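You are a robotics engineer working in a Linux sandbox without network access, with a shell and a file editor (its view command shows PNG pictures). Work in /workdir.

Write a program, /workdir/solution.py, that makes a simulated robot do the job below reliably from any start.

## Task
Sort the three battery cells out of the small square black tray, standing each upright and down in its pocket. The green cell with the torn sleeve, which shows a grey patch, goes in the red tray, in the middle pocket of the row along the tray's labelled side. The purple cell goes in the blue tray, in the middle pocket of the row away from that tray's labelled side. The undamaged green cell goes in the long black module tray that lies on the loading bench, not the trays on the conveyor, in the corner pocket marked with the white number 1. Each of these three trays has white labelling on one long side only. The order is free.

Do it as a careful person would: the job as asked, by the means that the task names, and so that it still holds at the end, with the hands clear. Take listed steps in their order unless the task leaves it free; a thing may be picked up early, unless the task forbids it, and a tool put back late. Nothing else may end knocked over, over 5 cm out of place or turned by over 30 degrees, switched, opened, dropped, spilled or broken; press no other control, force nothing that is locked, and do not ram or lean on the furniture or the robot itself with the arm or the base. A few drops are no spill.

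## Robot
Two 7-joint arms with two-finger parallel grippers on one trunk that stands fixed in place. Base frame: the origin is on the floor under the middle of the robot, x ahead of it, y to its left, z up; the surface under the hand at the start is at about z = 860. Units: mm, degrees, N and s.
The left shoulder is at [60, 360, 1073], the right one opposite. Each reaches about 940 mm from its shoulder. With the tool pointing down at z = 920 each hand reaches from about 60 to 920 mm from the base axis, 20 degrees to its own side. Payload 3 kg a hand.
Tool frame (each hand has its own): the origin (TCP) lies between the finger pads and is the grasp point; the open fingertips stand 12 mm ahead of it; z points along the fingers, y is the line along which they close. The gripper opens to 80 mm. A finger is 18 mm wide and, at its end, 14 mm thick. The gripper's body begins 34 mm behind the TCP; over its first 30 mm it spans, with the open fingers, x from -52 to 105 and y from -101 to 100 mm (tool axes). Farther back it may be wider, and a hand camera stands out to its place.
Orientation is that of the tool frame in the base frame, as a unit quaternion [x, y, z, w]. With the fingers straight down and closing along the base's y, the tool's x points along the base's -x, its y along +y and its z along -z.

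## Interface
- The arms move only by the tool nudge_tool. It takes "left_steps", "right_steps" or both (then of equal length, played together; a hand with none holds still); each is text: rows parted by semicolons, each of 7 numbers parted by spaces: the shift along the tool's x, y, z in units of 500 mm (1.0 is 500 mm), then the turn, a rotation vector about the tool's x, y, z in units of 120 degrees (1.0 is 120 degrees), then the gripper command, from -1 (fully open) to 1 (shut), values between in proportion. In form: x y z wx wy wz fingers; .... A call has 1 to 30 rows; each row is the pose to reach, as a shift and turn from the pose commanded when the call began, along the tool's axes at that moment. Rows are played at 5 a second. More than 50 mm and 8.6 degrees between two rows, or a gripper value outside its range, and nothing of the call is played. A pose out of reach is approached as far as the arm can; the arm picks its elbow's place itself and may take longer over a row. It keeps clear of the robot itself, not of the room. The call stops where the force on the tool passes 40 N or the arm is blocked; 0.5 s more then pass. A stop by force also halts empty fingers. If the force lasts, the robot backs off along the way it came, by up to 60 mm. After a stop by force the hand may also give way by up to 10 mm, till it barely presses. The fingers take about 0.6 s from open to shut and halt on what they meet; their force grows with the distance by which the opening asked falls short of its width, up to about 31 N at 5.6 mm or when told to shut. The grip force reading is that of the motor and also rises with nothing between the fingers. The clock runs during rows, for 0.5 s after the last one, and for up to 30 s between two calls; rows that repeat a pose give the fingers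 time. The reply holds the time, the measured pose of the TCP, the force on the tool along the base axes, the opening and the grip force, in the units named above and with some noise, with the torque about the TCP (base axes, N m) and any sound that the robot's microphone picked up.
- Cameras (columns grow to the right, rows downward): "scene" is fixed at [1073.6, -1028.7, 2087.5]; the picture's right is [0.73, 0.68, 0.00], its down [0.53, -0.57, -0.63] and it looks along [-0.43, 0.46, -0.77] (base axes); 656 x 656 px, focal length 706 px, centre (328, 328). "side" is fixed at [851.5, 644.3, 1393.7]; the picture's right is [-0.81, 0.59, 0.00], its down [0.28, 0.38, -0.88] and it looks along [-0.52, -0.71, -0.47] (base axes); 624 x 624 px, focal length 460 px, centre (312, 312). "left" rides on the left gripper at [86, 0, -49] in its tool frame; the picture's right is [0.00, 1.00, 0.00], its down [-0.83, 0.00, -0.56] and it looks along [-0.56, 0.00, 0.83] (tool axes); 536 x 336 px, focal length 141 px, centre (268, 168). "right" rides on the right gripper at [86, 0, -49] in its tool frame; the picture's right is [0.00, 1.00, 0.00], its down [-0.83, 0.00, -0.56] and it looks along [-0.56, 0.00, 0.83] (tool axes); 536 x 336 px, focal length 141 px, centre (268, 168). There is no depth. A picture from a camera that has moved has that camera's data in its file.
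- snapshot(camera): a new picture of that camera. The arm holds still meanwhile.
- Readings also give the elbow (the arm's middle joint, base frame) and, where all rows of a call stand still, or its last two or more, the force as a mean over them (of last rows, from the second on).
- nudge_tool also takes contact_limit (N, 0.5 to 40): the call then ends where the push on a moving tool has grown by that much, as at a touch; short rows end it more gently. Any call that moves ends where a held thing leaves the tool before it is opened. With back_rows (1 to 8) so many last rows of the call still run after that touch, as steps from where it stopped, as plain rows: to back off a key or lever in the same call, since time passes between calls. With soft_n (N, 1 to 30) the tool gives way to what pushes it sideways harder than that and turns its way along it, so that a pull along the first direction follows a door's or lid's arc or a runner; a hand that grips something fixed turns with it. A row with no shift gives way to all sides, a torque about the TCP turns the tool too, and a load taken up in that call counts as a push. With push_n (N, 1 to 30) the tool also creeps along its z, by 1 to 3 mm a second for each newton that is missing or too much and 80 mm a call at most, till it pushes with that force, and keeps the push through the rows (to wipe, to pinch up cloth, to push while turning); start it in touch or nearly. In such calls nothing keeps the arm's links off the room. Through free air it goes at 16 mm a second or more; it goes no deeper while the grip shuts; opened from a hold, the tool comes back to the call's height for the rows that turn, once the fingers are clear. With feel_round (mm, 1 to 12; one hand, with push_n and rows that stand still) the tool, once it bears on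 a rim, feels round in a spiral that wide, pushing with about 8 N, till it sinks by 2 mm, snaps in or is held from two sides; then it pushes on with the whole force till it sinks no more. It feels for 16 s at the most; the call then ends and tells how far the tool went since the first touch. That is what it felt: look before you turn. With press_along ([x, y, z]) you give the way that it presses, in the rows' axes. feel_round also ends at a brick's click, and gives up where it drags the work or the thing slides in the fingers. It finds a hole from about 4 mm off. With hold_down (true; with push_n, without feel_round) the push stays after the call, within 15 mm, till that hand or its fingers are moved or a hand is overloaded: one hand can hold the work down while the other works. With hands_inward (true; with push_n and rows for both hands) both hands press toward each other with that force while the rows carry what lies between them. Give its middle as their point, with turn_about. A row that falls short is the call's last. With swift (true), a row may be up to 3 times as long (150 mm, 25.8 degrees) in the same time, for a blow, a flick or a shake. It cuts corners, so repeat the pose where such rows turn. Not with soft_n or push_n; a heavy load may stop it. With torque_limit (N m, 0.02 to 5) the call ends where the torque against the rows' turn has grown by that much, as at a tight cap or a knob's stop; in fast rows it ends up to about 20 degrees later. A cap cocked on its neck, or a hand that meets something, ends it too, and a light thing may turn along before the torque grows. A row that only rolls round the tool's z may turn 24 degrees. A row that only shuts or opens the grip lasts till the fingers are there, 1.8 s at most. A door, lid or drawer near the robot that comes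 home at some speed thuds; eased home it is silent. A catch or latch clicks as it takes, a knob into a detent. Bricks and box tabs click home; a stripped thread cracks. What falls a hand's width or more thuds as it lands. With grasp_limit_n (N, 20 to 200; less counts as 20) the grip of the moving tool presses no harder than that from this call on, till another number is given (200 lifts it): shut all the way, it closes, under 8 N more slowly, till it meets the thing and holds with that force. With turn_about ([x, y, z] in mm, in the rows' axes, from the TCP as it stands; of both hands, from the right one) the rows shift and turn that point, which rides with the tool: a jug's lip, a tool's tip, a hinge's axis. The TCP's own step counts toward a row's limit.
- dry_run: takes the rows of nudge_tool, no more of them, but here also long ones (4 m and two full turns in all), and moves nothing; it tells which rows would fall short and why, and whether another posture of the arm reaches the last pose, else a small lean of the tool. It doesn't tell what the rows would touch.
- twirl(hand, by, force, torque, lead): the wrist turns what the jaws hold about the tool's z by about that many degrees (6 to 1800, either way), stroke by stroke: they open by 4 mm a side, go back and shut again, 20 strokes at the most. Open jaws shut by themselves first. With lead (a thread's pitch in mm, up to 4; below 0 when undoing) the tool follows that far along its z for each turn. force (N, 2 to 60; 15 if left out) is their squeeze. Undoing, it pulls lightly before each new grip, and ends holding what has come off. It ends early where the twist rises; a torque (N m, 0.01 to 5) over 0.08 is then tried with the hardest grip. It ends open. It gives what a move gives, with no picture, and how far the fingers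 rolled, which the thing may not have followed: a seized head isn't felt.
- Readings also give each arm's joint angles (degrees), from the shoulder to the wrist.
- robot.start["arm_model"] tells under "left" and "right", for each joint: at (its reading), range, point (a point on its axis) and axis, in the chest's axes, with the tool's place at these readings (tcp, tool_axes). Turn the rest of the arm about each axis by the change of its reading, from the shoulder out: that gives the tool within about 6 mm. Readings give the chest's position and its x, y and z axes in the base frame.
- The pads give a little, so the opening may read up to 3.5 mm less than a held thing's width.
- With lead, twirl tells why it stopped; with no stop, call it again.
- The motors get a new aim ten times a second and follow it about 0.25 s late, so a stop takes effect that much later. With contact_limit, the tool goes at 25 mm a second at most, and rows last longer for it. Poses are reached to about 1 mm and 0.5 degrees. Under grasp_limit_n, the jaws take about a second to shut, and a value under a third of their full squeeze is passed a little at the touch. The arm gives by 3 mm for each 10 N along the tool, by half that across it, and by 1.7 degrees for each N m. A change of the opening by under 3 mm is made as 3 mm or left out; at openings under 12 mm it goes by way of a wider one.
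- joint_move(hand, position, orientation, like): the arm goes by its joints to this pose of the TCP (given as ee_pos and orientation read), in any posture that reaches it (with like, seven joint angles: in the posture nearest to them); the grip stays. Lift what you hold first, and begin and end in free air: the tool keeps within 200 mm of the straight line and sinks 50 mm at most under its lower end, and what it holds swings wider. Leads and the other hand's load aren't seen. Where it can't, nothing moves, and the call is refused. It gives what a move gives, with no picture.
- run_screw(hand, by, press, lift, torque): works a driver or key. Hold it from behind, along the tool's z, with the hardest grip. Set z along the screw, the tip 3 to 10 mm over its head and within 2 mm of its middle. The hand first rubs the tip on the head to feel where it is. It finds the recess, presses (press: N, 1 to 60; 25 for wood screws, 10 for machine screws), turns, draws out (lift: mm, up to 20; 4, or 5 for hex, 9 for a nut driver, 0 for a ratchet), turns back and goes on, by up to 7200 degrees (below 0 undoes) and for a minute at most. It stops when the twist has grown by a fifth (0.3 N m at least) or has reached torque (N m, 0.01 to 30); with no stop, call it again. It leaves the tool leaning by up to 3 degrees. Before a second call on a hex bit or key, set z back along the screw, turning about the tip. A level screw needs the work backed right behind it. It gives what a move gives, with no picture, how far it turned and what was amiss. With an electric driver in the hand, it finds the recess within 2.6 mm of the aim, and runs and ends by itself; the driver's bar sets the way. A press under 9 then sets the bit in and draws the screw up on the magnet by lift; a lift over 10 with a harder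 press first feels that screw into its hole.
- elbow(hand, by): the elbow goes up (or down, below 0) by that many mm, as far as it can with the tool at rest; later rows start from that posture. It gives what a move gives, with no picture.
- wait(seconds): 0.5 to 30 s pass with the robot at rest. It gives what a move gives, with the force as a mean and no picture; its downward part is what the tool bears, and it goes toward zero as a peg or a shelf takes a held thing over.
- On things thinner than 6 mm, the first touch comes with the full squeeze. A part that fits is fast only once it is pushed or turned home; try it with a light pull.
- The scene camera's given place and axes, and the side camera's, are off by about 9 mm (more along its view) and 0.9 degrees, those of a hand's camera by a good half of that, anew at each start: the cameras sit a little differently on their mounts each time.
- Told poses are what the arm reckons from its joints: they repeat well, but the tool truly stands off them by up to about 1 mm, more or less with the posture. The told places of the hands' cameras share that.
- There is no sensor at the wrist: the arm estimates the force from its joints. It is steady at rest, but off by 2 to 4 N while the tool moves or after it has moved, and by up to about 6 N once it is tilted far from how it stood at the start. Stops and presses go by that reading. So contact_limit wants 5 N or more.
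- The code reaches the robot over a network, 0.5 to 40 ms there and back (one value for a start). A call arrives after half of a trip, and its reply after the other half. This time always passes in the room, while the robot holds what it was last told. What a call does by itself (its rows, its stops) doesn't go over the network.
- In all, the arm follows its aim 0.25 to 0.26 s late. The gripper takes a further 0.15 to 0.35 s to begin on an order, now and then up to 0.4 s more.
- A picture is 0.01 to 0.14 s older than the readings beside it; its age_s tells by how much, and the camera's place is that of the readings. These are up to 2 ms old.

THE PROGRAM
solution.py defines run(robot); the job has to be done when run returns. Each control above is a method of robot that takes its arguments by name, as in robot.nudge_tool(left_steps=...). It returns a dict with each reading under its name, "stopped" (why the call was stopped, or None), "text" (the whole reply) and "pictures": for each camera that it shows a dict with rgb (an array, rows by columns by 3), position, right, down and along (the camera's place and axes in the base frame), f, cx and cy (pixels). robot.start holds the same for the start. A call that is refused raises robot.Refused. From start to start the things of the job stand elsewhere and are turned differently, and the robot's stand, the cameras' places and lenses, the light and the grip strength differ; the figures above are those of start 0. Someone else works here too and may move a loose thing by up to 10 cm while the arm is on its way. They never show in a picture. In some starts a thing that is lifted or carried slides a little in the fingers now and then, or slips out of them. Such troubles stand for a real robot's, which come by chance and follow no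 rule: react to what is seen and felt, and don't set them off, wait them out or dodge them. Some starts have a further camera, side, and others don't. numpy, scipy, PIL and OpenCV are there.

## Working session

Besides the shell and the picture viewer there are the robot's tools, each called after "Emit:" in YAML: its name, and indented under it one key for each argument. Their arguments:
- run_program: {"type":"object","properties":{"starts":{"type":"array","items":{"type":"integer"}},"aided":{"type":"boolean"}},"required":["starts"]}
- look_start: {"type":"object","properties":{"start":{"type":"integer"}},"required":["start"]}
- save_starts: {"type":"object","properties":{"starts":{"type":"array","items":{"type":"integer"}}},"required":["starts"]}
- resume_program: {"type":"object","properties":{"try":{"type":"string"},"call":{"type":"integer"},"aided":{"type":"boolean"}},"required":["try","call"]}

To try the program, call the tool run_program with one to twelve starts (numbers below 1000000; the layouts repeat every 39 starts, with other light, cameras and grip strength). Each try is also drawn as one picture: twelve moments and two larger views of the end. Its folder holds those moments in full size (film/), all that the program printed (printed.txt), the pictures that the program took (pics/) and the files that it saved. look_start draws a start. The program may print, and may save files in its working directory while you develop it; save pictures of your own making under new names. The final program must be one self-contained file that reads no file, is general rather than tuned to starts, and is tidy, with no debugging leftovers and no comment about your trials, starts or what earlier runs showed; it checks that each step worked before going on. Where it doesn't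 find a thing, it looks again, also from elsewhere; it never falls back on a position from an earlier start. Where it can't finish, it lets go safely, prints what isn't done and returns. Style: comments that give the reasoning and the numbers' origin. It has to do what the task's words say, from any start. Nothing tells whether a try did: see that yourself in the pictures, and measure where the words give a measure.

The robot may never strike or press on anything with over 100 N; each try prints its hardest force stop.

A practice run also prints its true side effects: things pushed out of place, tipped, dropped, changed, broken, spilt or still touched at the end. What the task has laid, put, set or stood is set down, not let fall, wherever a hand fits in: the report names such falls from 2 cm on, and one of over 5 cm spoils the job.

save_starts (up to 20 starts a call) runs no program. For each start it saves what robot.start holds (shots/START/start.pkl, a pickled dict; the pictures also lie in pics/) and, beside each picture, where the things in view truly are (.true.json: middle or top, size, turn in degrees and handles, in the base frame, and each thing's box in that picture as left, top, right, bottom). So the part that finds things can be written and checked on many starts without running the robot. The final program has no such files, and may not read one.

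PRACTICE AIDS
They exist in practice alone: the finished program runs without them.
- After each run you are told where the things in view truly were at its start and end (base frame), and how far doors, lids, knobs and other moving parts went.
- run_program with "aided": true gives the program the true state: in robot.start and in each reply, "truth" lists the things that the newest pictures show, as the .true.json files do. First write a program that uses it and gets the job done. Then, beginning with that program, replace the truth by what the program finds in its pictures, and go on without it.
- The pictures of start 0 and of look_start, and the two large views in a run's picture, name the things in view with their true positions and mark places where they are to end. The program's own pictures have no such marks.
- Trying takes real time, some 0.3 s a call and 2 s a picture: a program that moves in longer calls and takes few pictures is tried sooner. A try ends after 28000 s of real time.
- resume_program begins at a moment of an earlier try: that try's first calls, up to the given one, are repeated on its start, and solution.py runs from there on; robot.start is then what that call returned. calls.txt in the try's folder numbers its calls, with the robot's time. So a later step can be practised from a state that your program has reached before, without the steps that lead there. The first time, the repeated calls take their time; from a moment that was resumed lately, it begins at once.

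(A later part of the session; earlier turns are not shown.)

View /workdir/runs/025_start207/film.png

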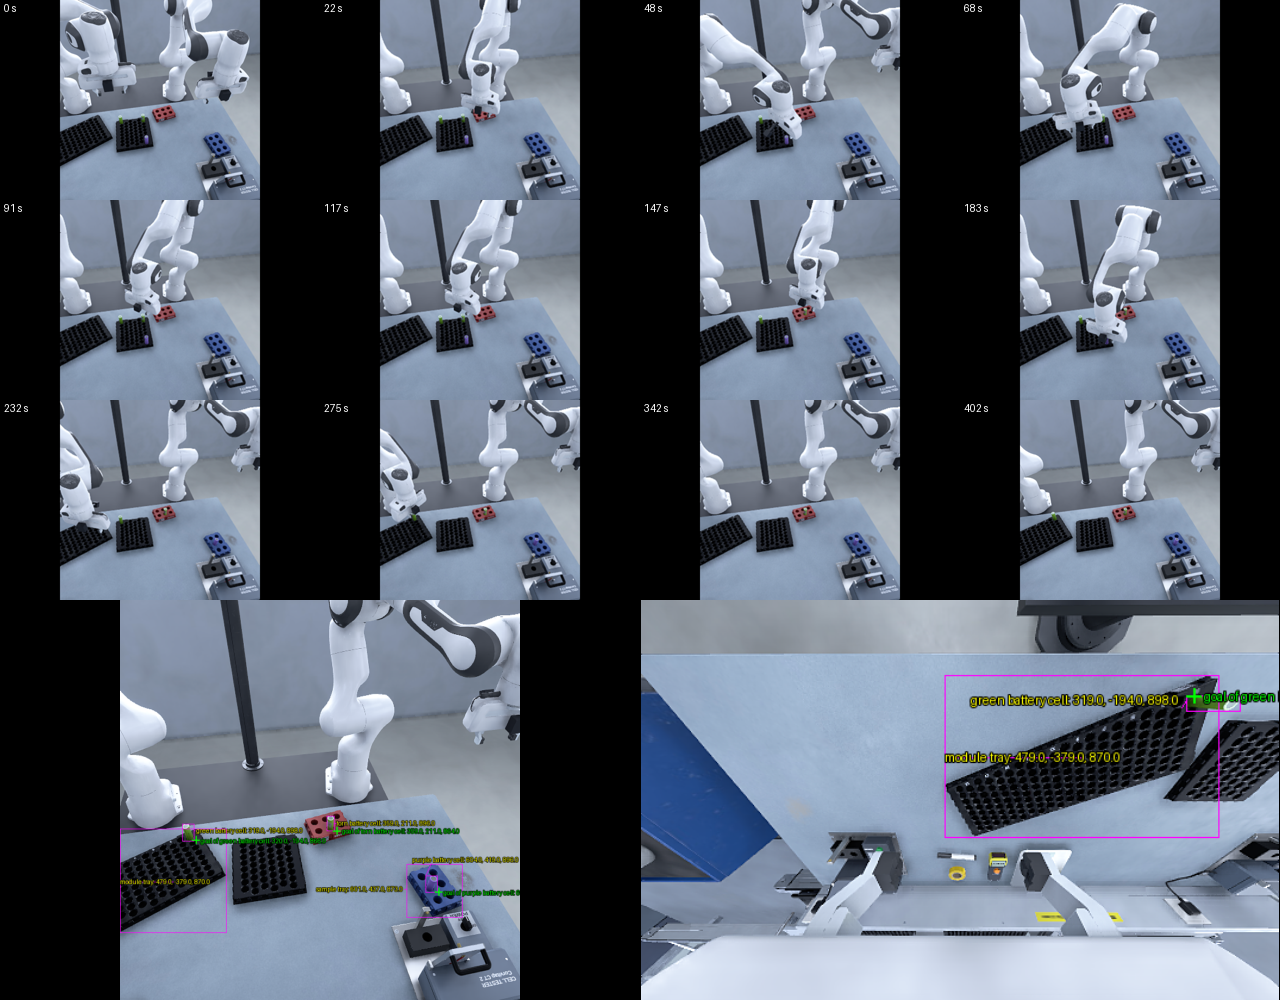

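View /workdir/runs/025_start208/film.png

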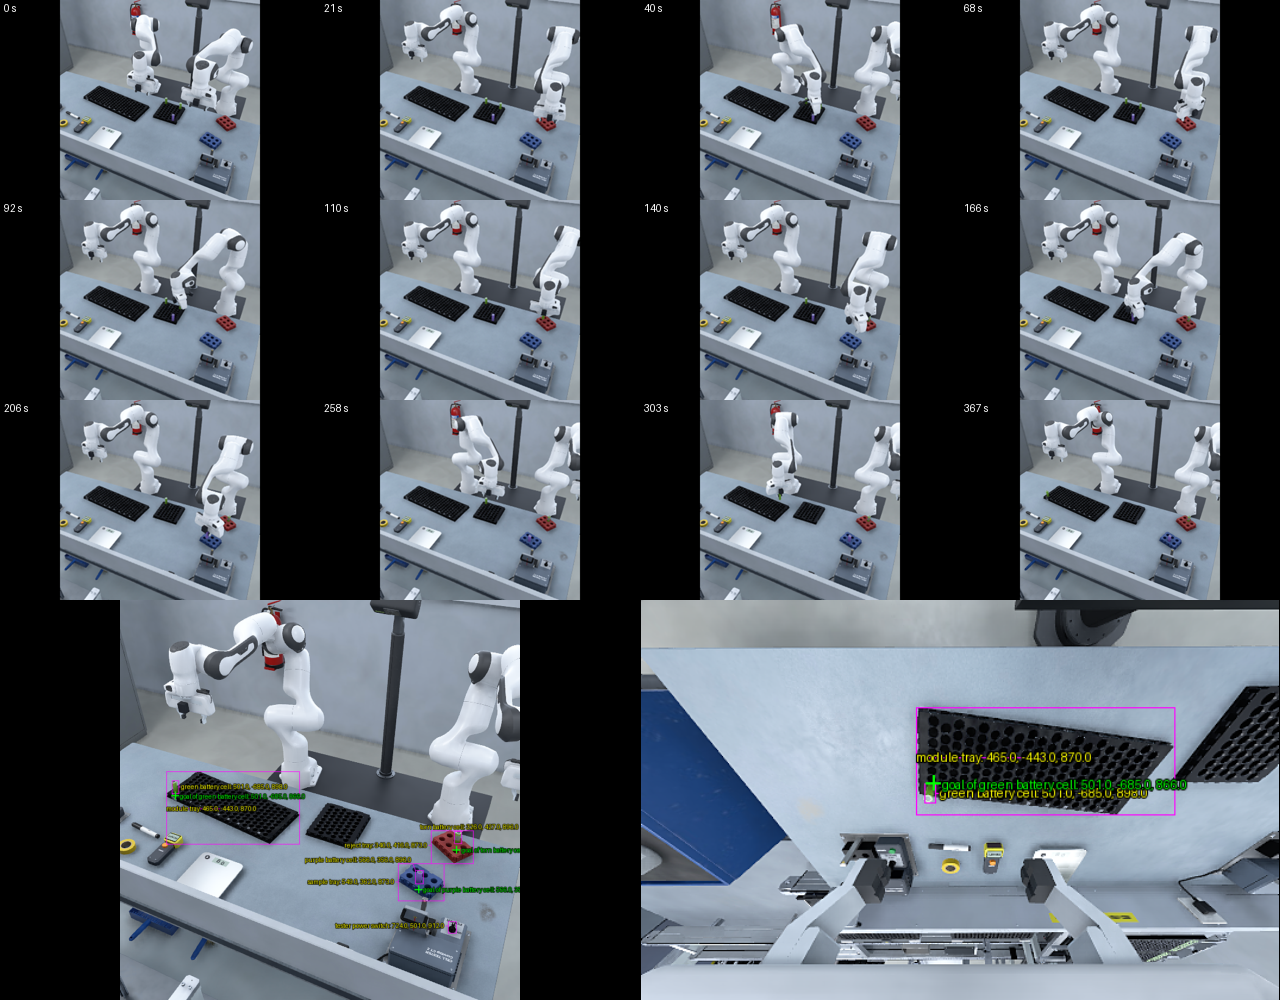

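```bash
cd /workdir && sed -n 1,420p solution.py
```

```text
"""Sort three battery cells from the square black tray into their pockets.

Lengths are in mm, angles in degrees, places in the robot's base frame.
"""
from collections import Counter
from contextlib import suppress
from dataclasses import dataclass, field, replace

import cv2
import numpy as np
from scipy import ndimage
from scipy.optimize import least_squares
from scipy.spatial.transform import Rotation

BENCH = 860.0                           # height of the bench, from the robot's description
UP = np.array([0.0, 0.0, 1.0])
CELL_RADIUS, CELL_LENGTH = 9.15, 65.0   # a sleeved cell of the 18650 size


class Trouble(Exception):
    """A step has not worked; the text says which."""


class Slip(Trouble):
    """A cell has slipped out of the fingers. That comes by chance, so it is worth many more tries."""


FAILURES = (Trouble, ValueError, cv2.error)     # the last two come from fits to a picture that shows nothing of use


def unit(vector):
    return vector / np.linalg.norm(vector, axis=-1, keepdims=True)


def wrapped(angle, period=360.0):
    return (angle + period / 2) % period - period / 2


def heading(vector):
    return np.degrees(np.arctan2(vector[1], vector[0]))


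def turned(points, yaw):
    """Points of the plane, turned about the origin."""
    c, s = np.cos(np.radians(yaw)), np.sin(np.radians(yaw))
    return np.asarray(points, float) @ np.array([[c, s], [-s, c]])


def at_height(points, z):
    points = np.asarray(points, float)[..., :2]
    return np.concatenate([points, np.full(points.shape[:-1] + (1,), z)], axis=-1)


def lattice(*axes):
    return np.stack(np.meshgrid(*axes, indexing="ij"), axis=-1).astype(float)


# ---------------------------------------------------------------- pictures

class View:
    """A picture of a hand camera, with the pose that it was taken from.

    Colours are divided by the bench's, so the bench reads about (1, 1, 1)
    whatever the light and the camera's colour cast.
    """

    def __init__(self, picture, white, mount):
        self.rgb = picture["rgb"].astype(np.float32) / np.float32(white)
        self.focal = picture["f"]
        self.middle = np.array([picture["cx"], picture["cy"]]) - 0.5
        self.told_origin = np.array(picture["position"], float)
        told_axes = np.array([picture[key] for key in ("right", "down", "along")]).T
        self.told_axes = Rotation.from_matrix(told_axes).as_matrix()
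        self.grey = self.rgb.mean(axis=2)
        self.seen = np.ones(self.grey.shape, np.uint8)
        self.sleeves = self.sleeve_mask("green") | self.sleeve_mask("purple")
        self.set_mount(mount)

    def set_mount(self, mount):
        """Apply the camera's mounting error: a shift and a turn along its own axes."""
        self.mount = np.array(mount)
        self.origin = self.told_origin + self.told_axes @ mount[:3]
        self.axes = self.told_axes @ Rotation.from_rotvec(mount[3:], degrees=True).as_matrix()

    def project(self, points):
        local = (points - self.origin) @ self.axes
        return self.middle + self.focal * local[..., :2] / np.maximum(local[..., 2:], 1.0)

    def rays(self, pixels):
        return unit(at_height((pixels - self.middle) / self.focal, 1.0) @ self.axes.T)

    def on_plane(self, pixels, z):
        rays = self.rays(pixels)
        return self.origin + rays * (z - self.origin[2]) / np.minimum(rays[..., 2:], -1e-3)

    def ground(self):
        """For each pixel, where its ray meets the bench's plane."""
        return self.on_plane(lattice(*map(np.arange, self.seen.shape))[..., ::-1], BENCH)

    def steepness(self, points):
        """Sine of the angle at which the camera looks down on the points."""
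        return unit(self.origin - points)[..., 2]

    def outline(self, points, grow=0):
        """Mask of the convex body with these corners, widened by some pixels."""
        hull = cv2.convexHull(np.round(self.project(points.reshape(-1, 3))).astype(np.int32))
        mask = cv2.fillConvexPoly(np.zeros_like(self.seen), hull, 1)
        return cv2.dilate(mask, np.ones((2 * grow + 1,) * 2, np.uint8)) > 0

    def sample(self, image, points, hidden=None):
        """Values of an image at a 2-D array of places; NaN where the camera does not see them."""
        pixels = self.project(points).astype(np.float32)
        seen = self.seen if hidden is None else self.seen & ~hidden
        values = cv2.remap(image, pixels, None, cv2.INTER_LINEAR, borderMode=cv2.BORDER_REPLICATE)
        values[cv2.remap(seen, pixels, None, cv2.INTER_NEAREST) == 0] = np.nan
        return values

    def strength(self, colour):
        """How much each pixel shows of a colour: about 1 on the thing, 0 or less on the bench.

        The divisors are the things' colours as measured against the bench.
        """
        red, green, blue = cv2.split(self.rgb)
        if colour == "red":
            return (red - np.maximum(green, blue)) / 0.5
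        if colour == "blue":        # the second term keeps purple out
            return (blue - red - 2 * np.maximum(red - green, 0)) / 0.3
        if colour == "green":       # the bench is 15 % bluer than white; the last term keeps teal out
            return (green - 1.15 * blue - 4 * np.maximum(blue - red, 0)) / 0.5
        if colour == "purple":
            return np.minimum(2 * (red - green), blue - green) / 0.35
        brightest, dullest = self.rgb.max(axis=2), self.rgb.min(axis=2)
        return (0.8 - brightest - (brightest - dullest)) / 0.5      # black: dark and without hue

    def sleeve_core(self, colour):
        """Pixels that surely show a sleeve. Yellow is left out here alone, since a red tray tints green that way."""
        return ndimage.binary_opening((self.strength(colour) > 0.35) & (self.rgb.argmax(axis=2) > 0))

    def sleeve_mask(self, colour):
        """Where cells of a colour show, with their blurred edges."""
        return ndimage.binary_fill_holes(ndimage.binary_dilation(self.sleeve_core(colour), iterations=2))


# ------------------------------------------------------------------- trays

STEEP = 0.55        # sine of 33 degrees; seen flatter than that, pockets blur into each other


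@dataclass(eq=False)
class Tray:
    """A tray in its own frame: y runs along it and +x is its labelled side."""
    name: str
    colour: str
    size: tuple                 # over the ribs
    top: float                  # height of its top face
    floor: float                # height of its pockets' floors
    pockets: np.ndarray
    rim: tuple                  # radius and height of the edge that shows round a pocket
    centre: np.ndarray = None
    yaw: float = 0.0

    @property
    def corners(self):
        return self.place(lattice([-0.5, 0.5], [-0.5, 0.5]).reshape(-1, 2) * self.size, self.top)

    def place(self, points, z):
        return at_height(self.centre + turned(points, self.yaw), z)

    def local(self, places):
        return turned(np.asarray(places)[..., :2] - self.centre, -self.yaw)

    def covers(self, places, margin=0.0):
        return np.all(np.abs(self.local(places)) < np.array(self.size) / 2 + margin, axis=-1)


# The trays' measures were taken from rectified pictures of them.
def coloured_tray(colour):
    pockets = lattice([-18, 18], [-36, 0, 36]).reshape(-1, 2)
    return Tray(f"{colour} tray", colour, (86, 122), BENCH + 26, BENCH + 4, pockets, (11.0, BENCH + 26))


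def black_tray(name, columns):
    """Columns of eight pockets, 24.7 apart; every other one is set off by half the pitch of 20.6."""
    pockets = np.array([[20.6 * (row - 3.75 + column % 2 / 2), 24.7 * (column - (columns - 1) / 2)]
                        for column in range(columns) for row in range(8)])
    return Tray(name, "black", (188, 24.7 * columns + 36), BENCH + 20, BENCH + 6, pockets, (9.3, BENCH + 18.7))


def footprint(views, tray, places, others, flattest=0.0):
    """Evidence from -1 to 1 that the tray, not one of the others, covers the places; 0 if unseen.

    A side wall also has the colour, but only under the tray does it show both
    at the height of the top and at that of the bench.
    """
    total, weights = np.zeros(places.shape[:2]), np.full(places.shape[:2], 1e-9)
    for view in views:
        image = np.clip(4 * view.strength(tray.colour) - 2, -1, 1)
        value = np.minimum(*(view.sample(image, at_height(places, z), view.sleeves) for z in (tray.top, BENCH)))
        # Steep views count most: slanting ones are coarse and show sheen.
        steepness = view.steepness(at_height(places, tray.top))
        weight = (np.isfinite(value) & (steepness > flattest)) * steepness ** 4
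        total += weight * np.nan_to_num(value)
        weights += weight
    evidence = (total / weights).astype(np.float32)
    for other in others:
        evidence[other.covers(places)] = -1
    return evidence


def match_outline(evidence, places, tray, turn):
    """The tray put where its outline fits the evidence best, and that fit (1 at most).

    Its yaw may change by `turn` either way.
    """
    step = places[1, 0, 0] - places[0, 0, 0]
    half = np.array(tray.size) / 2
    border = 12.0               # the strip round the tray that should not have its colour
    reach = int((np.linalg.norm(half) + 2 * border) / step)
    offsets = step * lattice(*[np.arange(-reach, reach + 1)] * 2)

    def best_at(yaw):
        outside = np.max(np.abs(turned(offsets, -yaw)) - half, axis=-1)
        inner = np.clip(0.5 - outside / step, 0, 1)
        strip = np.clip(0.5 - (outside - border) / step, 0, 1) - inner
        pattern = 0.6 * inner / inner.sum() - 0.4 * strip / strip.sum()
        fits = cv2.filter2D(evidence, -1, pattern.astype(np.float32), borderType=cv2.BORDER_CONSTANT)
        return fits.max(), yaw, np.unravel_index(np.argmax(fits), fits.shape)

    _, yaw, _ = max(map(best_at, tray.yaw + np.arange(-turn, turn + 1, 3.0)))
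    fit, yaw, index = max(map(best_at, yaw + np.arange(-2, 2.1, 0.5)))
    return replace(tray, centre=places[index].copy(), yaw=yaw), fit


def sight_tray(views, tray, others):
    """The tray by its outline; it may have been moved by the 100 mm that the task warns of."""
    span = np.arange(0, np.hypot(*tray.size) / 2 + 120, 2.5)
    places = tray.centre + lattice(*[np.r_[-span[:0:-1], span]] * 2)
    return match_outline(footprint(views, tray, places, others, STEEP), places, tray, 45)[0]


def pocket_marks(view, tray):
    """The pockets that the view shows well: their places on the tray and in the picture."""
    radius, z = tray.rim
    step, search = 0.5, 8.0     # the search stays under half the pitch, clear of the next pocket
    pockets = tray.pockets[view.steepness(tray.place(tray.pockets, z)) > STEEP]
    if not len(pockets):
        return pockets, pockets
    low, high = pockets.min(axis=0) - 24, pockets.max(axis=0) + 24
    places = lattice(np.arange(low[0], high[0], step), np.arange(low[1], high[1], step))
    flat = view.sample(np.log(view.grey + 0.1), tray.place(places, z), view.sleeves)
    slopes = np.nan_to_num(np.gradient(cv2.GaussianBlur(flat, (0, 0), 1.2)))
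    slopes /= np.hypot(*slopes) + 0.1       # evened out, so that a glint does not pull the ring
    offsets = step * lattice(*[np.arange(-28, 29)] * 2)
    distance = np.linalg.norm(offsets, axis=-1)
    ring = np.exp(-0.5 * ((distance - radius) / 0.6) ** 2)
    ring /= ring.sum()
    response = sum(cv2.filter2D(slopes[k], -1, ring * offsets[..., k] / radius) for k in (0, 1))
    covered = cv2.filter2D(np.isnan(flat).astype(np.float32), -1, ring)
    found, span = [], int(search / step)
    for pocket in pockets:
        i, j = np.round((pocket - low) / step).astype(int) - span
        window = response[i:i + 2 * span + 1, j:j + 2 * span + 1]
        a, b = np.unravel_index(np.argmax(window), window.shape)
        if 0 < a < 2 * span and 0 < b < 2 * span and window[a, b] > 0.15 and covered[i + a, j + b] < 0.1:
            peak = [i + a + vertex(window[a - 1:a + 2, b]), j + b + vertex(window[a, b - 1:b + 2])]
            found.append([pocket, view.project(tray.place(low + step * np.array(peak), z))])
    found = np.reshape(found, (-1, 2, 2))
    return found[:, 0], found[:, 1]


def vertex(values):
    """Where the parabola through three values peaks, counted from the middle one."""
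    return 0.5 * (values[0] - values[2]) / np.minimum(values[0] - 2 * values[1] + values[2], -1e-9)


def lookalikes(tray):
    """The poses that share the tray's outline but not its pockets: the square tray's sides differ by only 4 mm."""
    return [tray, replace(tray, yaw=tray.yaw + 90)] if np.ptp(tray.size) < 10 else [tray]


def fit_tray(views, guesses, calibrate=False):
    """Fit a tray to its pockets, from a guess for each view; None if they do not bear it out.

    To calibrate, the camera's mounting is fitted too and left in the views,
    which must then have been taken with the hand turned differently.
    """
    # Weak priors; the description gives a hand camera some 5 mm, more along its view, and 0.5 degrees of error.
    spread = np.array([30, 30, 10, 4, 4, 8, 0.3, 0.3, 0.3])[:9 if calibrate else 3]

    def posed(values):
        return replace(guesses[0], centre=guesses[0].centre + values[:2], yaw=guesses[0].yaw + values[2])

    def misses(values):
        if calibrate:
            for view in views:
                view.set_mount(values[3:])
        tray = posed(values)
        return np.concatenate([tray.local(view.on_plane(pixels, tray.rim[1])) - pockets
                               for view, (pockets, pixels) in zip(views, marks)])

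    for _ in range(2):      # the second round finds the pockets that the guesses were too far from
        marks = [pocket_marks(view, guess) for view, guess in zip(views, guesses)]
        if sum(len(pockets) >= 2 for pockets, _ in marks) < (len(views) if calibrate else 1):
            return None
        values = least_squares(lambda v: np.r_[misses(v).ravel() / 0.4, v / spread], 0 * spread, loss="soft_l1").x
        miss = np.percentile(np.linalg.norm(misses(values), axis=1), 70)
        if miss > 2:        # the right pockets miss by about 0.5, wrong ones by 7
            return None
        guesses = [posed(values)] * len(views)
    return guesses[0]


def count_numbers(view, tray, side):
    """How many white numbers the view shows along this long side (+1 or -1) of the module tray.

    They stand on the top, where every other column is set back from the edge. A number
    is 0.3 or more lighter than the top on both sides of it; a plain spot, 0.05 at most.
    """
    patch = lattice(range(-3, 4), range(-2, 3)).reshape(-1, 2)
    spots = side * lattice([85], tray.pockets[::16, 1]).reshape(-1, 1, 2) + patch
    spot, *beside = (view.sample(view.grey, tray.place(spots + [0, along], tray.top), view.sleeves).mean(axis=1)
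                     for along in (0, -12, 12))
    return np.sum((spot - np.maximum(*beside) > 0.17) & (view.steepness(tray.place(spots[:, 0], tray.top)) > STEEP))


def sticker_vote(view, tray, side):
    """1 if the view shows white stickers on this long wall of a coloured tray, -1 if it shows it plain, else 0."""
    line = np.c_[np.full(100, side * tray.size[0] / 2), np.arange(-50, 50)]
    wall = np.array([tray.place(line, z) for z in np.arange(BENCH + 6, tray.top - 4)])
    colours = view.sample(view.rgb, wall, view.sleeves)
    white = np.mean(colours.min(axis=2) > np.maximum(0.72 * colours.max(axis=2), 0.4))
    plain = np.mean(view.sample(view.strength(tray.colour), wall, view.sleeves) > 0.3)
    if white > 0.15 and plain > 0.2:        # the stickers cover half of their wall
        return 1
    return -1 if white < 0.04 and plain > 0.6 else 0

# ------------------------------------------------------------------- cells

CIRCLE = np.array([[np.cos(a), np.sin(a)] for a in np.radians(np.arange(0, 360, 10))])


@dataclass(eq=False)
class Cell:
    """A cell; its axis points to the plain metal end, which is up in the square tray."""
    colour: str
    centre: np.ndarray
    axis: np.ndarray = field(default_factory=UP.copy)

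    @property
    def foot(self):
        return self.centre - self.axis * CELL_LENGTH / 2

    @property
    def head(self):
        return self.centre + self.axis * CELL_LENGTH / 2

    @property
    def tilt(self):
        return np.degrees(np.arccos(np.clip(self.axis[2], -1, 1)))

    @property
    def across(self):
        """Two unit vectors square to the axis and to each other."""
        first = unit(np.cross(self.axis, np.eye(3)[np.argmin(np.abs(self.axis))]))
        return np.array([first, np.cross(self.axis, first)])

    def rims(self, sunk_to=None):
        """Points round both ends; of a cell in a pocket, round the part that stands out."""
        points = np.array([self.foot, self.head])[:, None] + CELL_RADIUS * CIRCLE @ self.across
        if sunk_to is not None and abs(self.axis[2]) > 0.8:
            points += np.maximum(sunk_to - points[..., 2:], 0) * self.axis / self.axis[2]
        return points.reshape(-1, 3)

    def skin(self):
        return np.linspace(*self.rims().reshape(2, -1, 3)[:, ::2], 14).reshape(-1, 3)

    def nudged(self, change):
        """The cell shifted by change[:3] and with its axis tipped by change[3:] degrees."""
        axis = unit(self.axis + np.radians(change[3:]) @ self.across)
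        return replace(self, centre=self.centre + change[:3], axis=axis)


def cube(centre, half):
    return centre + half * lattice(*[[-1, 1]] * 3).reshape(-1, 3)


def sleeve_hull(view, colour, area, hidden=False):
    """The hull of the sleeve patches that reach into an area of the picture, or None. Specks are reflections."""
    labels, _ = ndimage.label(view.sleeve_core(colour) & ~np.asarray(hidden))
    patches = np.unique(labels[area & (labels > 0)])
    sizes = np.bincount(labels.ravel())[patches]
    core = np.isin(labels, patches[sizes > min(sizes.max(initial=0) / 10, 40)])
    if core.sum() < 15:
        return None
    strength = np.where(hidden, 0, cv2.GaussianBlur(np.maximum(view.strength(colour), 0), (0, 0), 0.7))
    inside = strength > np.maximum(0.5 * ndimage.maximum_filter(strength, 5), 0.2)     # an edge is where it has halved
    whole = ndimage.binary_dilation(core & inside, iterations=12, mask=inside)
    return cv2.convexHull(cv2.findNonZero(whole.astype(np.uint8)))[:, 0].astype(float)


def hull_misses(view, hull, cell, sunk_to=None):
    """By how many pixels the cell's silhouette passes the hull, in each of 36 directions.

    The hull may lack the end that faces the camera, which can glare white;
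    in a pocket, it may lack all under the top 10 mm, where a torn sleeve is grey.
    """
    sight = view.origin - cell.centre
    ahead = sight @ cell.axis
    sight -= ahead * cell.axis
    # Beside the end that shows, the side runs out in two horns that are too thin to be seen.
    near = CELL_LENGTH / 2 - min(0.7 * CELL_RADIUS * abs(ahead) / np.linalg.norm(sight), 18)
    far = -CELL_LENGTH / 2 if sunk_to is None else min(near, CELL_LENGTH / 2 - 10)
    round_it = CELL_RADIUS * CIRCLE @ cell.across
    facing = cell.centre + round_it[round_it @ sight > 0]
    sure = np.concatenate([facing + np.sign(ahead) * along * cell.axis for along in (near, far)])
    least, most, shown = ((pixels @ CIRCLE.T).max(axis=0)
                          for pixels in (view.project(sure), view.project(cell.rims(sunk_to)), hull))
    return np.clip(shown + 0.3, least, most) - shown - 0.3      # the hull joins pixel centres
```

```bash
cd /workdir && sed -n 420,830p solution.py
```

```text
def fit_resting_cell(views, hulls, rough):
    """The cell, standing or lying near a rough one, whose silhouettes match the hulls; and the miss in pixels."""
    best = (np.inf, None)
    for axis in [UP, *at_height(CIRCLE[:18:4], 0.0)]:
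        guess = replace(rough, axis=axis)
        fit = least_squares(lambda change, start=guess: np.concatenate([
            hull_misses(view, hull, start.nudged(change)) for view, hull in zip(views, hulls)]),
            np.zeros(5), loss="soft_l1", max_nfev=25, ftol=1e-3)
        if np.abs(fit.fun).mean() < best[0]:
            best = (np.abs(fit.fun).mean(), guess.nudged(fit.x))
    return best[1], best[0]


def settled_cell(views, hulls, rough, surface):
    """The same for a cell that is known to stand or to lie on a surface, which leaves its place and heading to fit."""
    def cell(values):
        if abs(rough.axis[2]) > 0.5:
            return Cell(rough.colour, at_height(values, surface + CELL_LENGTH / 2))
        return Cell(rough.colour, at_height(values, surface + CELL_RADIUS), at_height(turned([1, 0], values[2]), 0.0))

    return cell(least_squares(
        lambda values: np.concatenate([hull_misses(view, hull, cell(values)) for view, hull in zip(views, hulls)]),
        [*rough.centre[:2], heading(rough.axis)], loss="soft_l1").x)


def side_edges(view, cell):
    """The bounds of the cell's side as the camera sees it: points, and the picture's outward direction at each.

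    The ends are rounded, which draws their edges in by about 0.3.
    """
    sight = view.origin - cell.centre
    sight -= (sight @ cell.axis) * cell.axis
    frame = np.array([unit(sight), np.cross(cell.axis, unit(sight))])
    graze = np.arccos(CELL_RADIUS / np.linalg.norm(sight))
    half = CELL_LENGTH / 2 - 0.3
    arc, run = np.linspace(-0.9, 0.9, 9), np.linspace(-half + 4, half - 4, 14)
    points, outward = [], []
    for angle, along in ((arc, -half), (arc, half), (graze, run), (-graze, run)):
        angle, along = np.broadcast_arrays(angle, along)
        radial = CELL_RADIUS * np.c_[np.cos(angle), np.sin(angle)] @ frame
        points.append(cell.centre + along[:, None] * cell.axis + radial)
        line = view.project(points[-1])
        normal = turned(unit(np.gradient(line, axis=0)), 90)
        outward.append(normal * np.sign(np.sum(normal * (line - view.project(cell.centre)))))
    return np.concatenate(points), np.concatenate(outward)


def fit_held_cell(view, expected, grip_point, surface):
    """The cell between the fingers as the hand's camera shows it, or None if it is not there.

    One view tells depth poorly, so the fit also uses that a sliding or
    swivelling cell still passes between the pads where it was gripped.
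    """
    area = view.outline(np.vstack([cube(grip_point, 12), expected.foot, expected.head]))
    hull = sleeve_hull(view, expected.colour, area)
    if hull is None:
        return None
    sunk_to = surface if expected.foot[2] < surface else None

    def strain(cell):
        stray = [np.cross(one.centre - grip_point, one.axis) for one in (cell, expected)]
        return np.r_[(stray[0] - stray[1]) / 0.3, np.degrees(cell.axis - expected.axis) / 2]

    cell = expected.nudged(least_squares(
        lambda change: np.r_[hull_misses(view, hull, expected.nudged(change), sunk_to) / 4,
                             strain(expected.nudged(change))],
        np.zeros(5), loss="soft_l1", f_scale=0.3, ftol=1e-3).x)
    strength = np.clip(view.strength(cell.colour), 0, 2)
    for reach in (9, 3, 2):
        points, outward = side_edges(view, cell)
        pixels = view.project(points)
        steps = np.arange(-reach - 1, reach + 1.01, 0.1)
        probes = (pixels[:, None] + steps[:, None] * outward[:, None]).astype(np.float32)
        profile = cv2.remap(strength, probes, None, cv2.INTER_CUBIC)
        fall = profile[:, :-20] - profile[:, 20:]
        edges = pixels + steps[10 + fall.argmax(axis=1), None] * outward
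        sharp = (fall.max(axis=1) > 0.12) & (points[:, 2] > surface + 2)

        def misses(change, start=cell):
            return np.sum((view.project(side_edges(view, start.nudged(change))[0]) - edges) * outward, axis=1)[sharp]

        fit = least_squares(lambda change, start=cell: np.r_[np.arctan(misses(change)), strain(start.nudged(change))],
                            np.zeros(5), ftol=1e-4)
        miss = np.median(np.abs(misses(fit.x))) if sharp.mean() > 0.35 else np.inf
        cell = cell.nudged(fit.x)
    return cell if miss < 1.2 else None


def cell_in(tray, pocket, colour):
    return Cell(colour, tray.place(pocket, tray.floor + CELL_LENGTH / 2))


def head_offset(views, cell):
    """By how much a standing cell's head is higher than thought: where its rim is the sharpest edge in all views."""
    rises = np.arange(-10.0, 25.0)
    heads = cell.head + rises[:, None, None] * UP
    steps = [np.subtract(*(view.sample(view.rgb, heads + at_height((CELL_RADIUS + side) * CIRCLE, 0.0))
                           for side in (-1.3, 1.3))) for view in views]
    return rises[np.argmax(np.nansum(np.sqrt(np.linalg.norm(steps, axis=-1)), axis=(0, 2)))]


def standing_cells(views, tray, colour):
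    """The cells of a colour in the tray: one by one, that whose side is best filled with it. Ends may glare white."""
    masks = np.array([view.sleeve_mask(colour) for view in views])
    cells = [cell_in(tray, pocket, colour) for pocket in tray.pockets]
    shapes = [np.array([view.outline(cell.rims(tray.top)) & (view.seen > 0) for view in views]) for cell in cells]
    sides = [shape & ~np.array([view.outline(cell.rims(cell.head[2])) for view in views])
             for cell, shape in zip(cells, shapes)]
    found = []
    while True:
        filled = [masks[side].sum() / (side.sum() + 30) for side in sides]
        if max(filled) < 0.35:      # the torn sleeve still fills 0.6, a neighbour's blurred edge 0.15
            return found
        found.append(cells[np.argmax(filled)])
        masks &= ~shapes[np.argmax(filled)]


def bare_sectors(views, cell):
    """For each 10 degrees round a standing cell, the share of its middle part without sleeve; NaN if unseen."""
    normals = at_height(CIRCLE, 0.0)
    points = cell.centre + np.linspace(-10, 20, 16)[:, None, None] * UP + CELL_RADIUS * normals
    shares, sharpest = np.full(len(CIRCLE), np.nan), np.full(len(CIRCLE), 0.2)
    for view in views:
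        sight = view.origin - cell.centre
        sharpness = view.focal * (normals @ sight) / (sight @ sight)        # pixels to the mm
        share = np.clip(2 - view.sample(view.strength(cell.colour), points) / 0.2, 0, 1).mean(axis=0)
        better = (sharpness > sharpest) & (CIRCLE @ unit(sight[:2]) > 0.7) & np.isfinite(share)
        shares[better], sharpest[better] = share[better], sharpness[better]
    return shares


def ring_contrast(view, cell):
    """How much paler the cell's head is 5 mm from its middle than at its rim; NaN if the view misses it.

    The white ring that belongs at the foot gives 1.6 or more, the plain metal end 1.2 or less unless it glares.
    """
    rings = np.arange(0.5, 9)[:, None, None] * CIRCLE @ cell.across
    shifts = lattice(*[np.arange(-4, 4.1, 0.5)] * 2).reshape(-1, 2) @ cell.across
    # Centred on the end, the colours differ from ring to ring and not within a ring.
    colours = max((view.sample(view.rgb, cell.head + shift + rings) for shift in shifts),
                  key=lambda rgb: rgb.mean(axis=1).var(axis=0).sum() - 0.5 * rgb.var(axis=1).mean(axis=0).sum())
    pale = colours.mean(axis=1).min(axis=1)
    return pale[4:6].mean() / pale[7:].mean()


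# -------------------------------------------------------------------- arms

FULLY_OPEN = 80.0
APPROACH = 45.0                             # from this far over a grasp, the fingertips are 12 mm clear of the cell
CAMERA = np.array([86.0, 0.0, -49.0])       # in the tool's frame
INNER_REACH = 320.0                         # nearer the shoulder than this, the elbow is folded tight


@dataclass(eq=False)
class Pose:
    """A pose of the tool with its fingers closing along a level line.

    At yaw 0 the camera is on the robot's side of the tool; pitch raises the camera's side.
    """
    position: np.ndarray
    yaw: float
    pitch: float = 0.0

    @property
    def axes(self):
        return Rotation.from_euler("ZY", [self.yaw, 180 + self.pitch], degrees=True).as_matrix()

    def place(self, points):
        return self.position + points @ self.axes.T

    def raised(self, by):
        return replace(self, position=self.position + by * UP)

    def to_base(self, cell):
        return replace(cell, centre=self.place(cell.centre), axis=self.axes @ cell.axis)

    def to_tool(self, cell):
        return replace(cell, centre=(cell.centre - self.position) @ self.axes, axis=cell.axis @ self.axes)


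def finger_boxes(opening):
    """Corners of each finger's tip and of its shank, which spreads toward the gripper's body."""
    tip = [(0, 12), (14, 12), (14, -10), (0, -10)]
    shank = [(8, -10), (16, -10), (32, -40), (8, -40)]
    return [np.array([[x, side * (opening / 2 + y), z] for x in (-9, 0, 9) for y, z in part])
            for side in (-1, 1) for part in (tip, shank)]


# The underside of the gripper's body with the camera, as described, and a generous wrist behind it.
BODY = np.concatenate([lattice(np.linspace(-52, 105, 12), np.linspace(-101, 101, 15), [-34]).reshape(-1, 3),
                       *(at_height(55 * CIRCLE[::2], z) for z in range(-64, -260, -30))])


class Arm:
    """One arm with its gripper and camera."""

    def __init__(self, robot, side):
        self.robot, self.side = robot, side
        model = robot.start["arm_model"][side]
        self.shoulder = np.add(robot.start["chest position"], model["point"][0])
        self.twist_range = np.sort(np.multiply(model["range"][6], np.sign(model["axis"][6][2])))
        self.easy_posture = model["at"]
        self.opening = FULLY_OPEN
        self.held = None            # the cell between the fingers, in the tool's frame
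        self.mount = np.zeros(6)
        self.read(robot.start)
        # The hand starts over the bench, which is the light part of what lies under it.
        picture = robot.start["pictures"][side]
        raw = View(picture, 1.0, self.mount)
        under = raw.rgb[np.all(np.abs(raw.ground() - self.pose.position)[..., :2] < [80, 200], axis=-1)]
        light = under.mean(axis=1)
        self.white = np.median(under[light > 0.7 * np.percentile(light, 90)], axis=0)

    def read(self, reply):
        self.stopped = reply["stopped"]
        self.width = reply[f"{self.side}_grip_width"]
        self.axes = Rotation.from_quat(reply[f"{self.side}_orientation"]).as_matrix()
        self.pose = Pose(np.array(reply[f"{self.side}_ee_pos"], float), heading(self.axes[:, 1]) - 90,
                         np.degrees(np.arctan2(self.axes[2, 0], -self.axes[2, 2])))
        # On a cell the fingers stay 17 mm apart or more, and squeeze with 20 N or more.
        if self.held and (self.width < 14 or reply[f"{self.side}_grip_force"] < 5):
            self.held = None
            raise Slip("the cell has left the fingers")

    def bearing(self, place):
        return heading(place[:2] - self.shoulder[:2])

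    def distance(self, place):
        return np.linalg.norm(place[..., :2] - self.shoulder[:2], axis=-1)

    def twist(self, pose):
        """About the angle that the last joint needs for the pose."""
        middle = self.twist_range.mean()
        return middle + wrapped(pose.yaw - self.bearing(pose.position) - middle)

    def strain(self, pose):
        """A cost for poses near the arm's limits, which spares dry runs of hopeless ones.

        By the arm's model, the wrist is 210 mm behind the TCP, and with the tool upright the
        forearm ends 88 mm short of it. That end gets from 212 to 719 mm from the shoulder.
        Within about 240 mm, the hand comes close to the arm's own base.
        """
        twist = self.twist(pose)
        lying = np.clip((pose.pitch - 20) / 55, 0, 1)
        wrist = pose.place(np.array([0.0, 0.0, -210.0]))
        span = np.hypot(self.distance(wrist) - 88 * (1 - lying), wrist[2] - self.shoulder[2])
        stretch, fold = max(span - 702, 0), max(230 - span, 0) + max(260 - self.distance(pose.position), 0)
        overturn = max(self.twist_range[0] + 15 - twist, twist - self.twist_range[1] + 15, 0)
        return abs(twist) * (0.1 + 0.3 * lying) + 3 * stretch + 2 * fold + 10 * overturn

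    def steps(self, route, shift, turn):
        """Poses along a route, bent outward where it would pass too near the shoulder.

        The wrist turns the way that its range allows.
        """
        stops = [np.r_[pose.position, self.bearing(pose.position) + self.twist(pose), pose.pitch] for pose in route]
        poses = [route[0]]
        for start, end in zip(stops, stops[1:]):
            line = np.linspace(start, end, 50)
            distances = self.distance(line)
            lack = np.maximum(np.linspace(*np.minimum(distances[[0, -1]], INNER_REACH), len(line)) - distances, 0)
            line[:, :2] += lack[:, None] * unit(line[:, :2] - self.shoulder[:2])
            shifts, turns = (np.linalg.norm(np.diff(part, axis=0), axis=1) for part in (line[:, :3], line[:, 3:]))
            progress = np.r_[0, np.cumsum(np.maximum(shifts / shift, turns / turn))]
            marks = np.linspace(0, progress[-1], int(np.ceil(progress[-1])) + 1)[1:]
            poses += [Pose(values[:3], *values[3:])
                      for values in np.column_stack([np.interp(marks, progress, column) for column in line.T])]
        return poses

    def rows(self, poses):
        rows, turn = [], np.zeros(3)
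        for pose in poses:
            # Past half a turn, the rotation vector has to go on growing rather than flip over.
            short = Rotation.from_matrix(self.axes.T @ pose.axes).as_rotvec(degrees=True)
            turn = short - 360 * unit(short) if np.linalg.norm(short - turn) > 180 else short
            rows.append([*(pose.position - self.pose.position) @ self.axes / 500, *turn / 120,
                         1 - 2 * self.opening / FULLY_OPEN])
        return {f"{self.side}_steps": "; ".join(" ".join(f"{value:.6f}" for value in row) for row in rows)}

    def still_rows(self, count):
        return {f"{self.side}_steps": "; ".join([f"0 0 0 0 0 0 {1 - 2 * self.opening / FULLY_OPEN:.3f}"] * count)}

    def ask(self, control, **arguments):
        try:
            return getattr(self.robot, control)(**arguments)
        except self.robot.Refused as refusal:
            raise Trouble(f"{control} was refused: {refusal}") from refusal

    def reaches(self, goal):
        above = goal.raised(APPROACH)
        poses = self.steps([self.pose, replace(above, pitch=min(goal.pitch, 20)), above, goal], 150, 40)[1:]
        return "every row is in reach" in self.ask("dry_run", **self.rows(poses))["text"]

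    def move(self, *route, speed=200.0, **options):
        """Follow the route; tell whether a contact_limit among the options has ended it early."""
        poses = self.steps([self.pose, *route], speed / 5, 8.0)[1:]     # 5 rows a second, each within 8.6 degrees
        while poses:
            batch, poses = poses[:22], poses[22:]       # 22 rows stay under half a turn
            self.read(self.ask("nudge_tool", **self.rows(batch), **options))
            if self.stopped and "contact_limit" in options:
                return True
            if self.stopped:
                raise Trouble(f"the {self.side} arm was stopped: {self.stopped}")
            if np.linalg.norm(self.pose.position - batch[-1].position) > 8:
                raise Trouble(f"the {self.side} arm has fallen short")
        return False

    def unwind(self):
        """Bring the joints back near the posture that they began in; the hand has to be in free air."""
        self.read(self.ask("joint_move", hand=self.side, position=self.pose.position.tolist(), like=self.easy_posture,
                           orientation=Rotation.from_matrix(self.axes).as_quat().tolist()))

    def touch(self, goal, speed=10.0):
        """Creep to the goal or till something is met. 7 N is just over the force reading's error."""
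        return self.move(goal, speed=speed, contact_limit=7)

    def feel_for_pocket(self):
        """Spiral on the rim till the held cell sinks, then press it down lightly."""
        self.read(self.ask("nudge_tool", **self.still_rows(12), push_n=10, feel_round=4,
                           press_along=(-UP @ self.axes).tolist()))

    def grip(self, opening):
        self.opening = opening
        self.read(self.ask("nudge_tool", **self.still_rows(2)))

    def look(self):
        """A picture from where the hand has come to rest, with the gripper masked out."""
        self.read(self.ask("wait", seconds=0.5))
        return self.view(self.ask("snapshot", camera=self.side))

    def view(self, reply):
        view = View(reply["pictures"][self.side], self.white, self.mount)
        for box in finger_boxes(self.width):
            view.seen[view.outline(self.pose.place(box), 7)] = 0
        view.seen[int(view.project(self.pose.place(np.array([0.0, 0.0, -24.0])))[1]):] = 0
        return view


# --------------------------------------------------------------- the bench

@dataclass(eq=False)
class Job:
    """A cell and the pocket that it goes in."""
    name: str
    tray: Tray
    pocket: np.ndarray
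    cell: Cell = None           # where it was last seen
    resting: bool = True        # false while it is carried or lost

    @property
    def done(self):
        goal = cell_in(self.tray, self.pocket, self.cell.colour)
        return self.resting and np.linalg.norm(self.cell.head - goal.head) < 3


class Scene:
    """What is known of the bench: the trays, the cells, and how high other things may stand."""

    STEP = 8.0

    def __init__(self):
        self.square = black_tray("square tray", 6)
        module, red, blue = black_tray("module tray", 20), coloured_tray("red"), coloured_tray("blue")
        self.trays = [module, self.square, red, blue]
        # The module's numbers count up along its y, so number 1 is at the first column's end on the labelled side.
        self.jobs = [Job("torn green cell", red, np.array([18.0, 0.0])),
                     Job("purple cell", blue, np.array([-18.0, 0.0])),
                     Job("undamaged green cell", module, module.pockets[7])]
        self.places = self.grid(self.STEP)
        self.levels = BENCH + np.arange(0, 200, 15.0)
        self.solid = np.ones(self.levels.shape + self.places.shape[:2], bool)
        self.bare = np.zeros(self.places.shape[:2])     # votes for and against bare bench
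        self.clutter = np.full(self.bare.shape, self.levels[-1])
        self.front = 0.0            # x of the bench's front edge

    @staticmethod
    def grid(step):
        """Places over all that the two arms reach."""
        return lattice(np.arange(100, 1000, step), np.arange(-1300, 1300, step))

    def others(self, tray):
        return [other for other in self.trays
                if other is not tray and other.colour == tray.colour and other.centre is not None]

    def find_trays(self, views):
        """Place the trays from views of the whole bench; tell which are missing.

        The long black tray goes first, as the square one would also fit on its end.
        """
        places = self.grid(4.0)
        for tray in self.trays:
            tray.centre = None
        for tray in self.trays:
            found, fit = match_outline(footprint(views, tray, places, self.others(tray)), places, tray, 90)
            if fit > 0.45:      # a whole tray scores 0.6 to 0.9
                tray.centre, tray.yaw = found.centre, found.yaw
        return [tray.name for tray in self.trays if tray.centre is None]

    def locate(self, views, tray):
        """Measure a tray anew in views from well above it; tell whether that worked."""
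        sighted = sight_tray(views, tray, self.others(tray))
        return any(self.update(tray, fit_tray(views, [rough] * len(views))) for rough in lookalikes(sighted))

    def calibrate(self, views, tray):
        """How the camera really sits on its hand, from views of a tray; None if they do not bear any mounting out.

        It can be off by 20 mm along its view, which alters the scale so much that the search has to start nearer.
        """
        for along in (0, 10, -10, 20, -20):
            for rough in lookalikes(tray):
```

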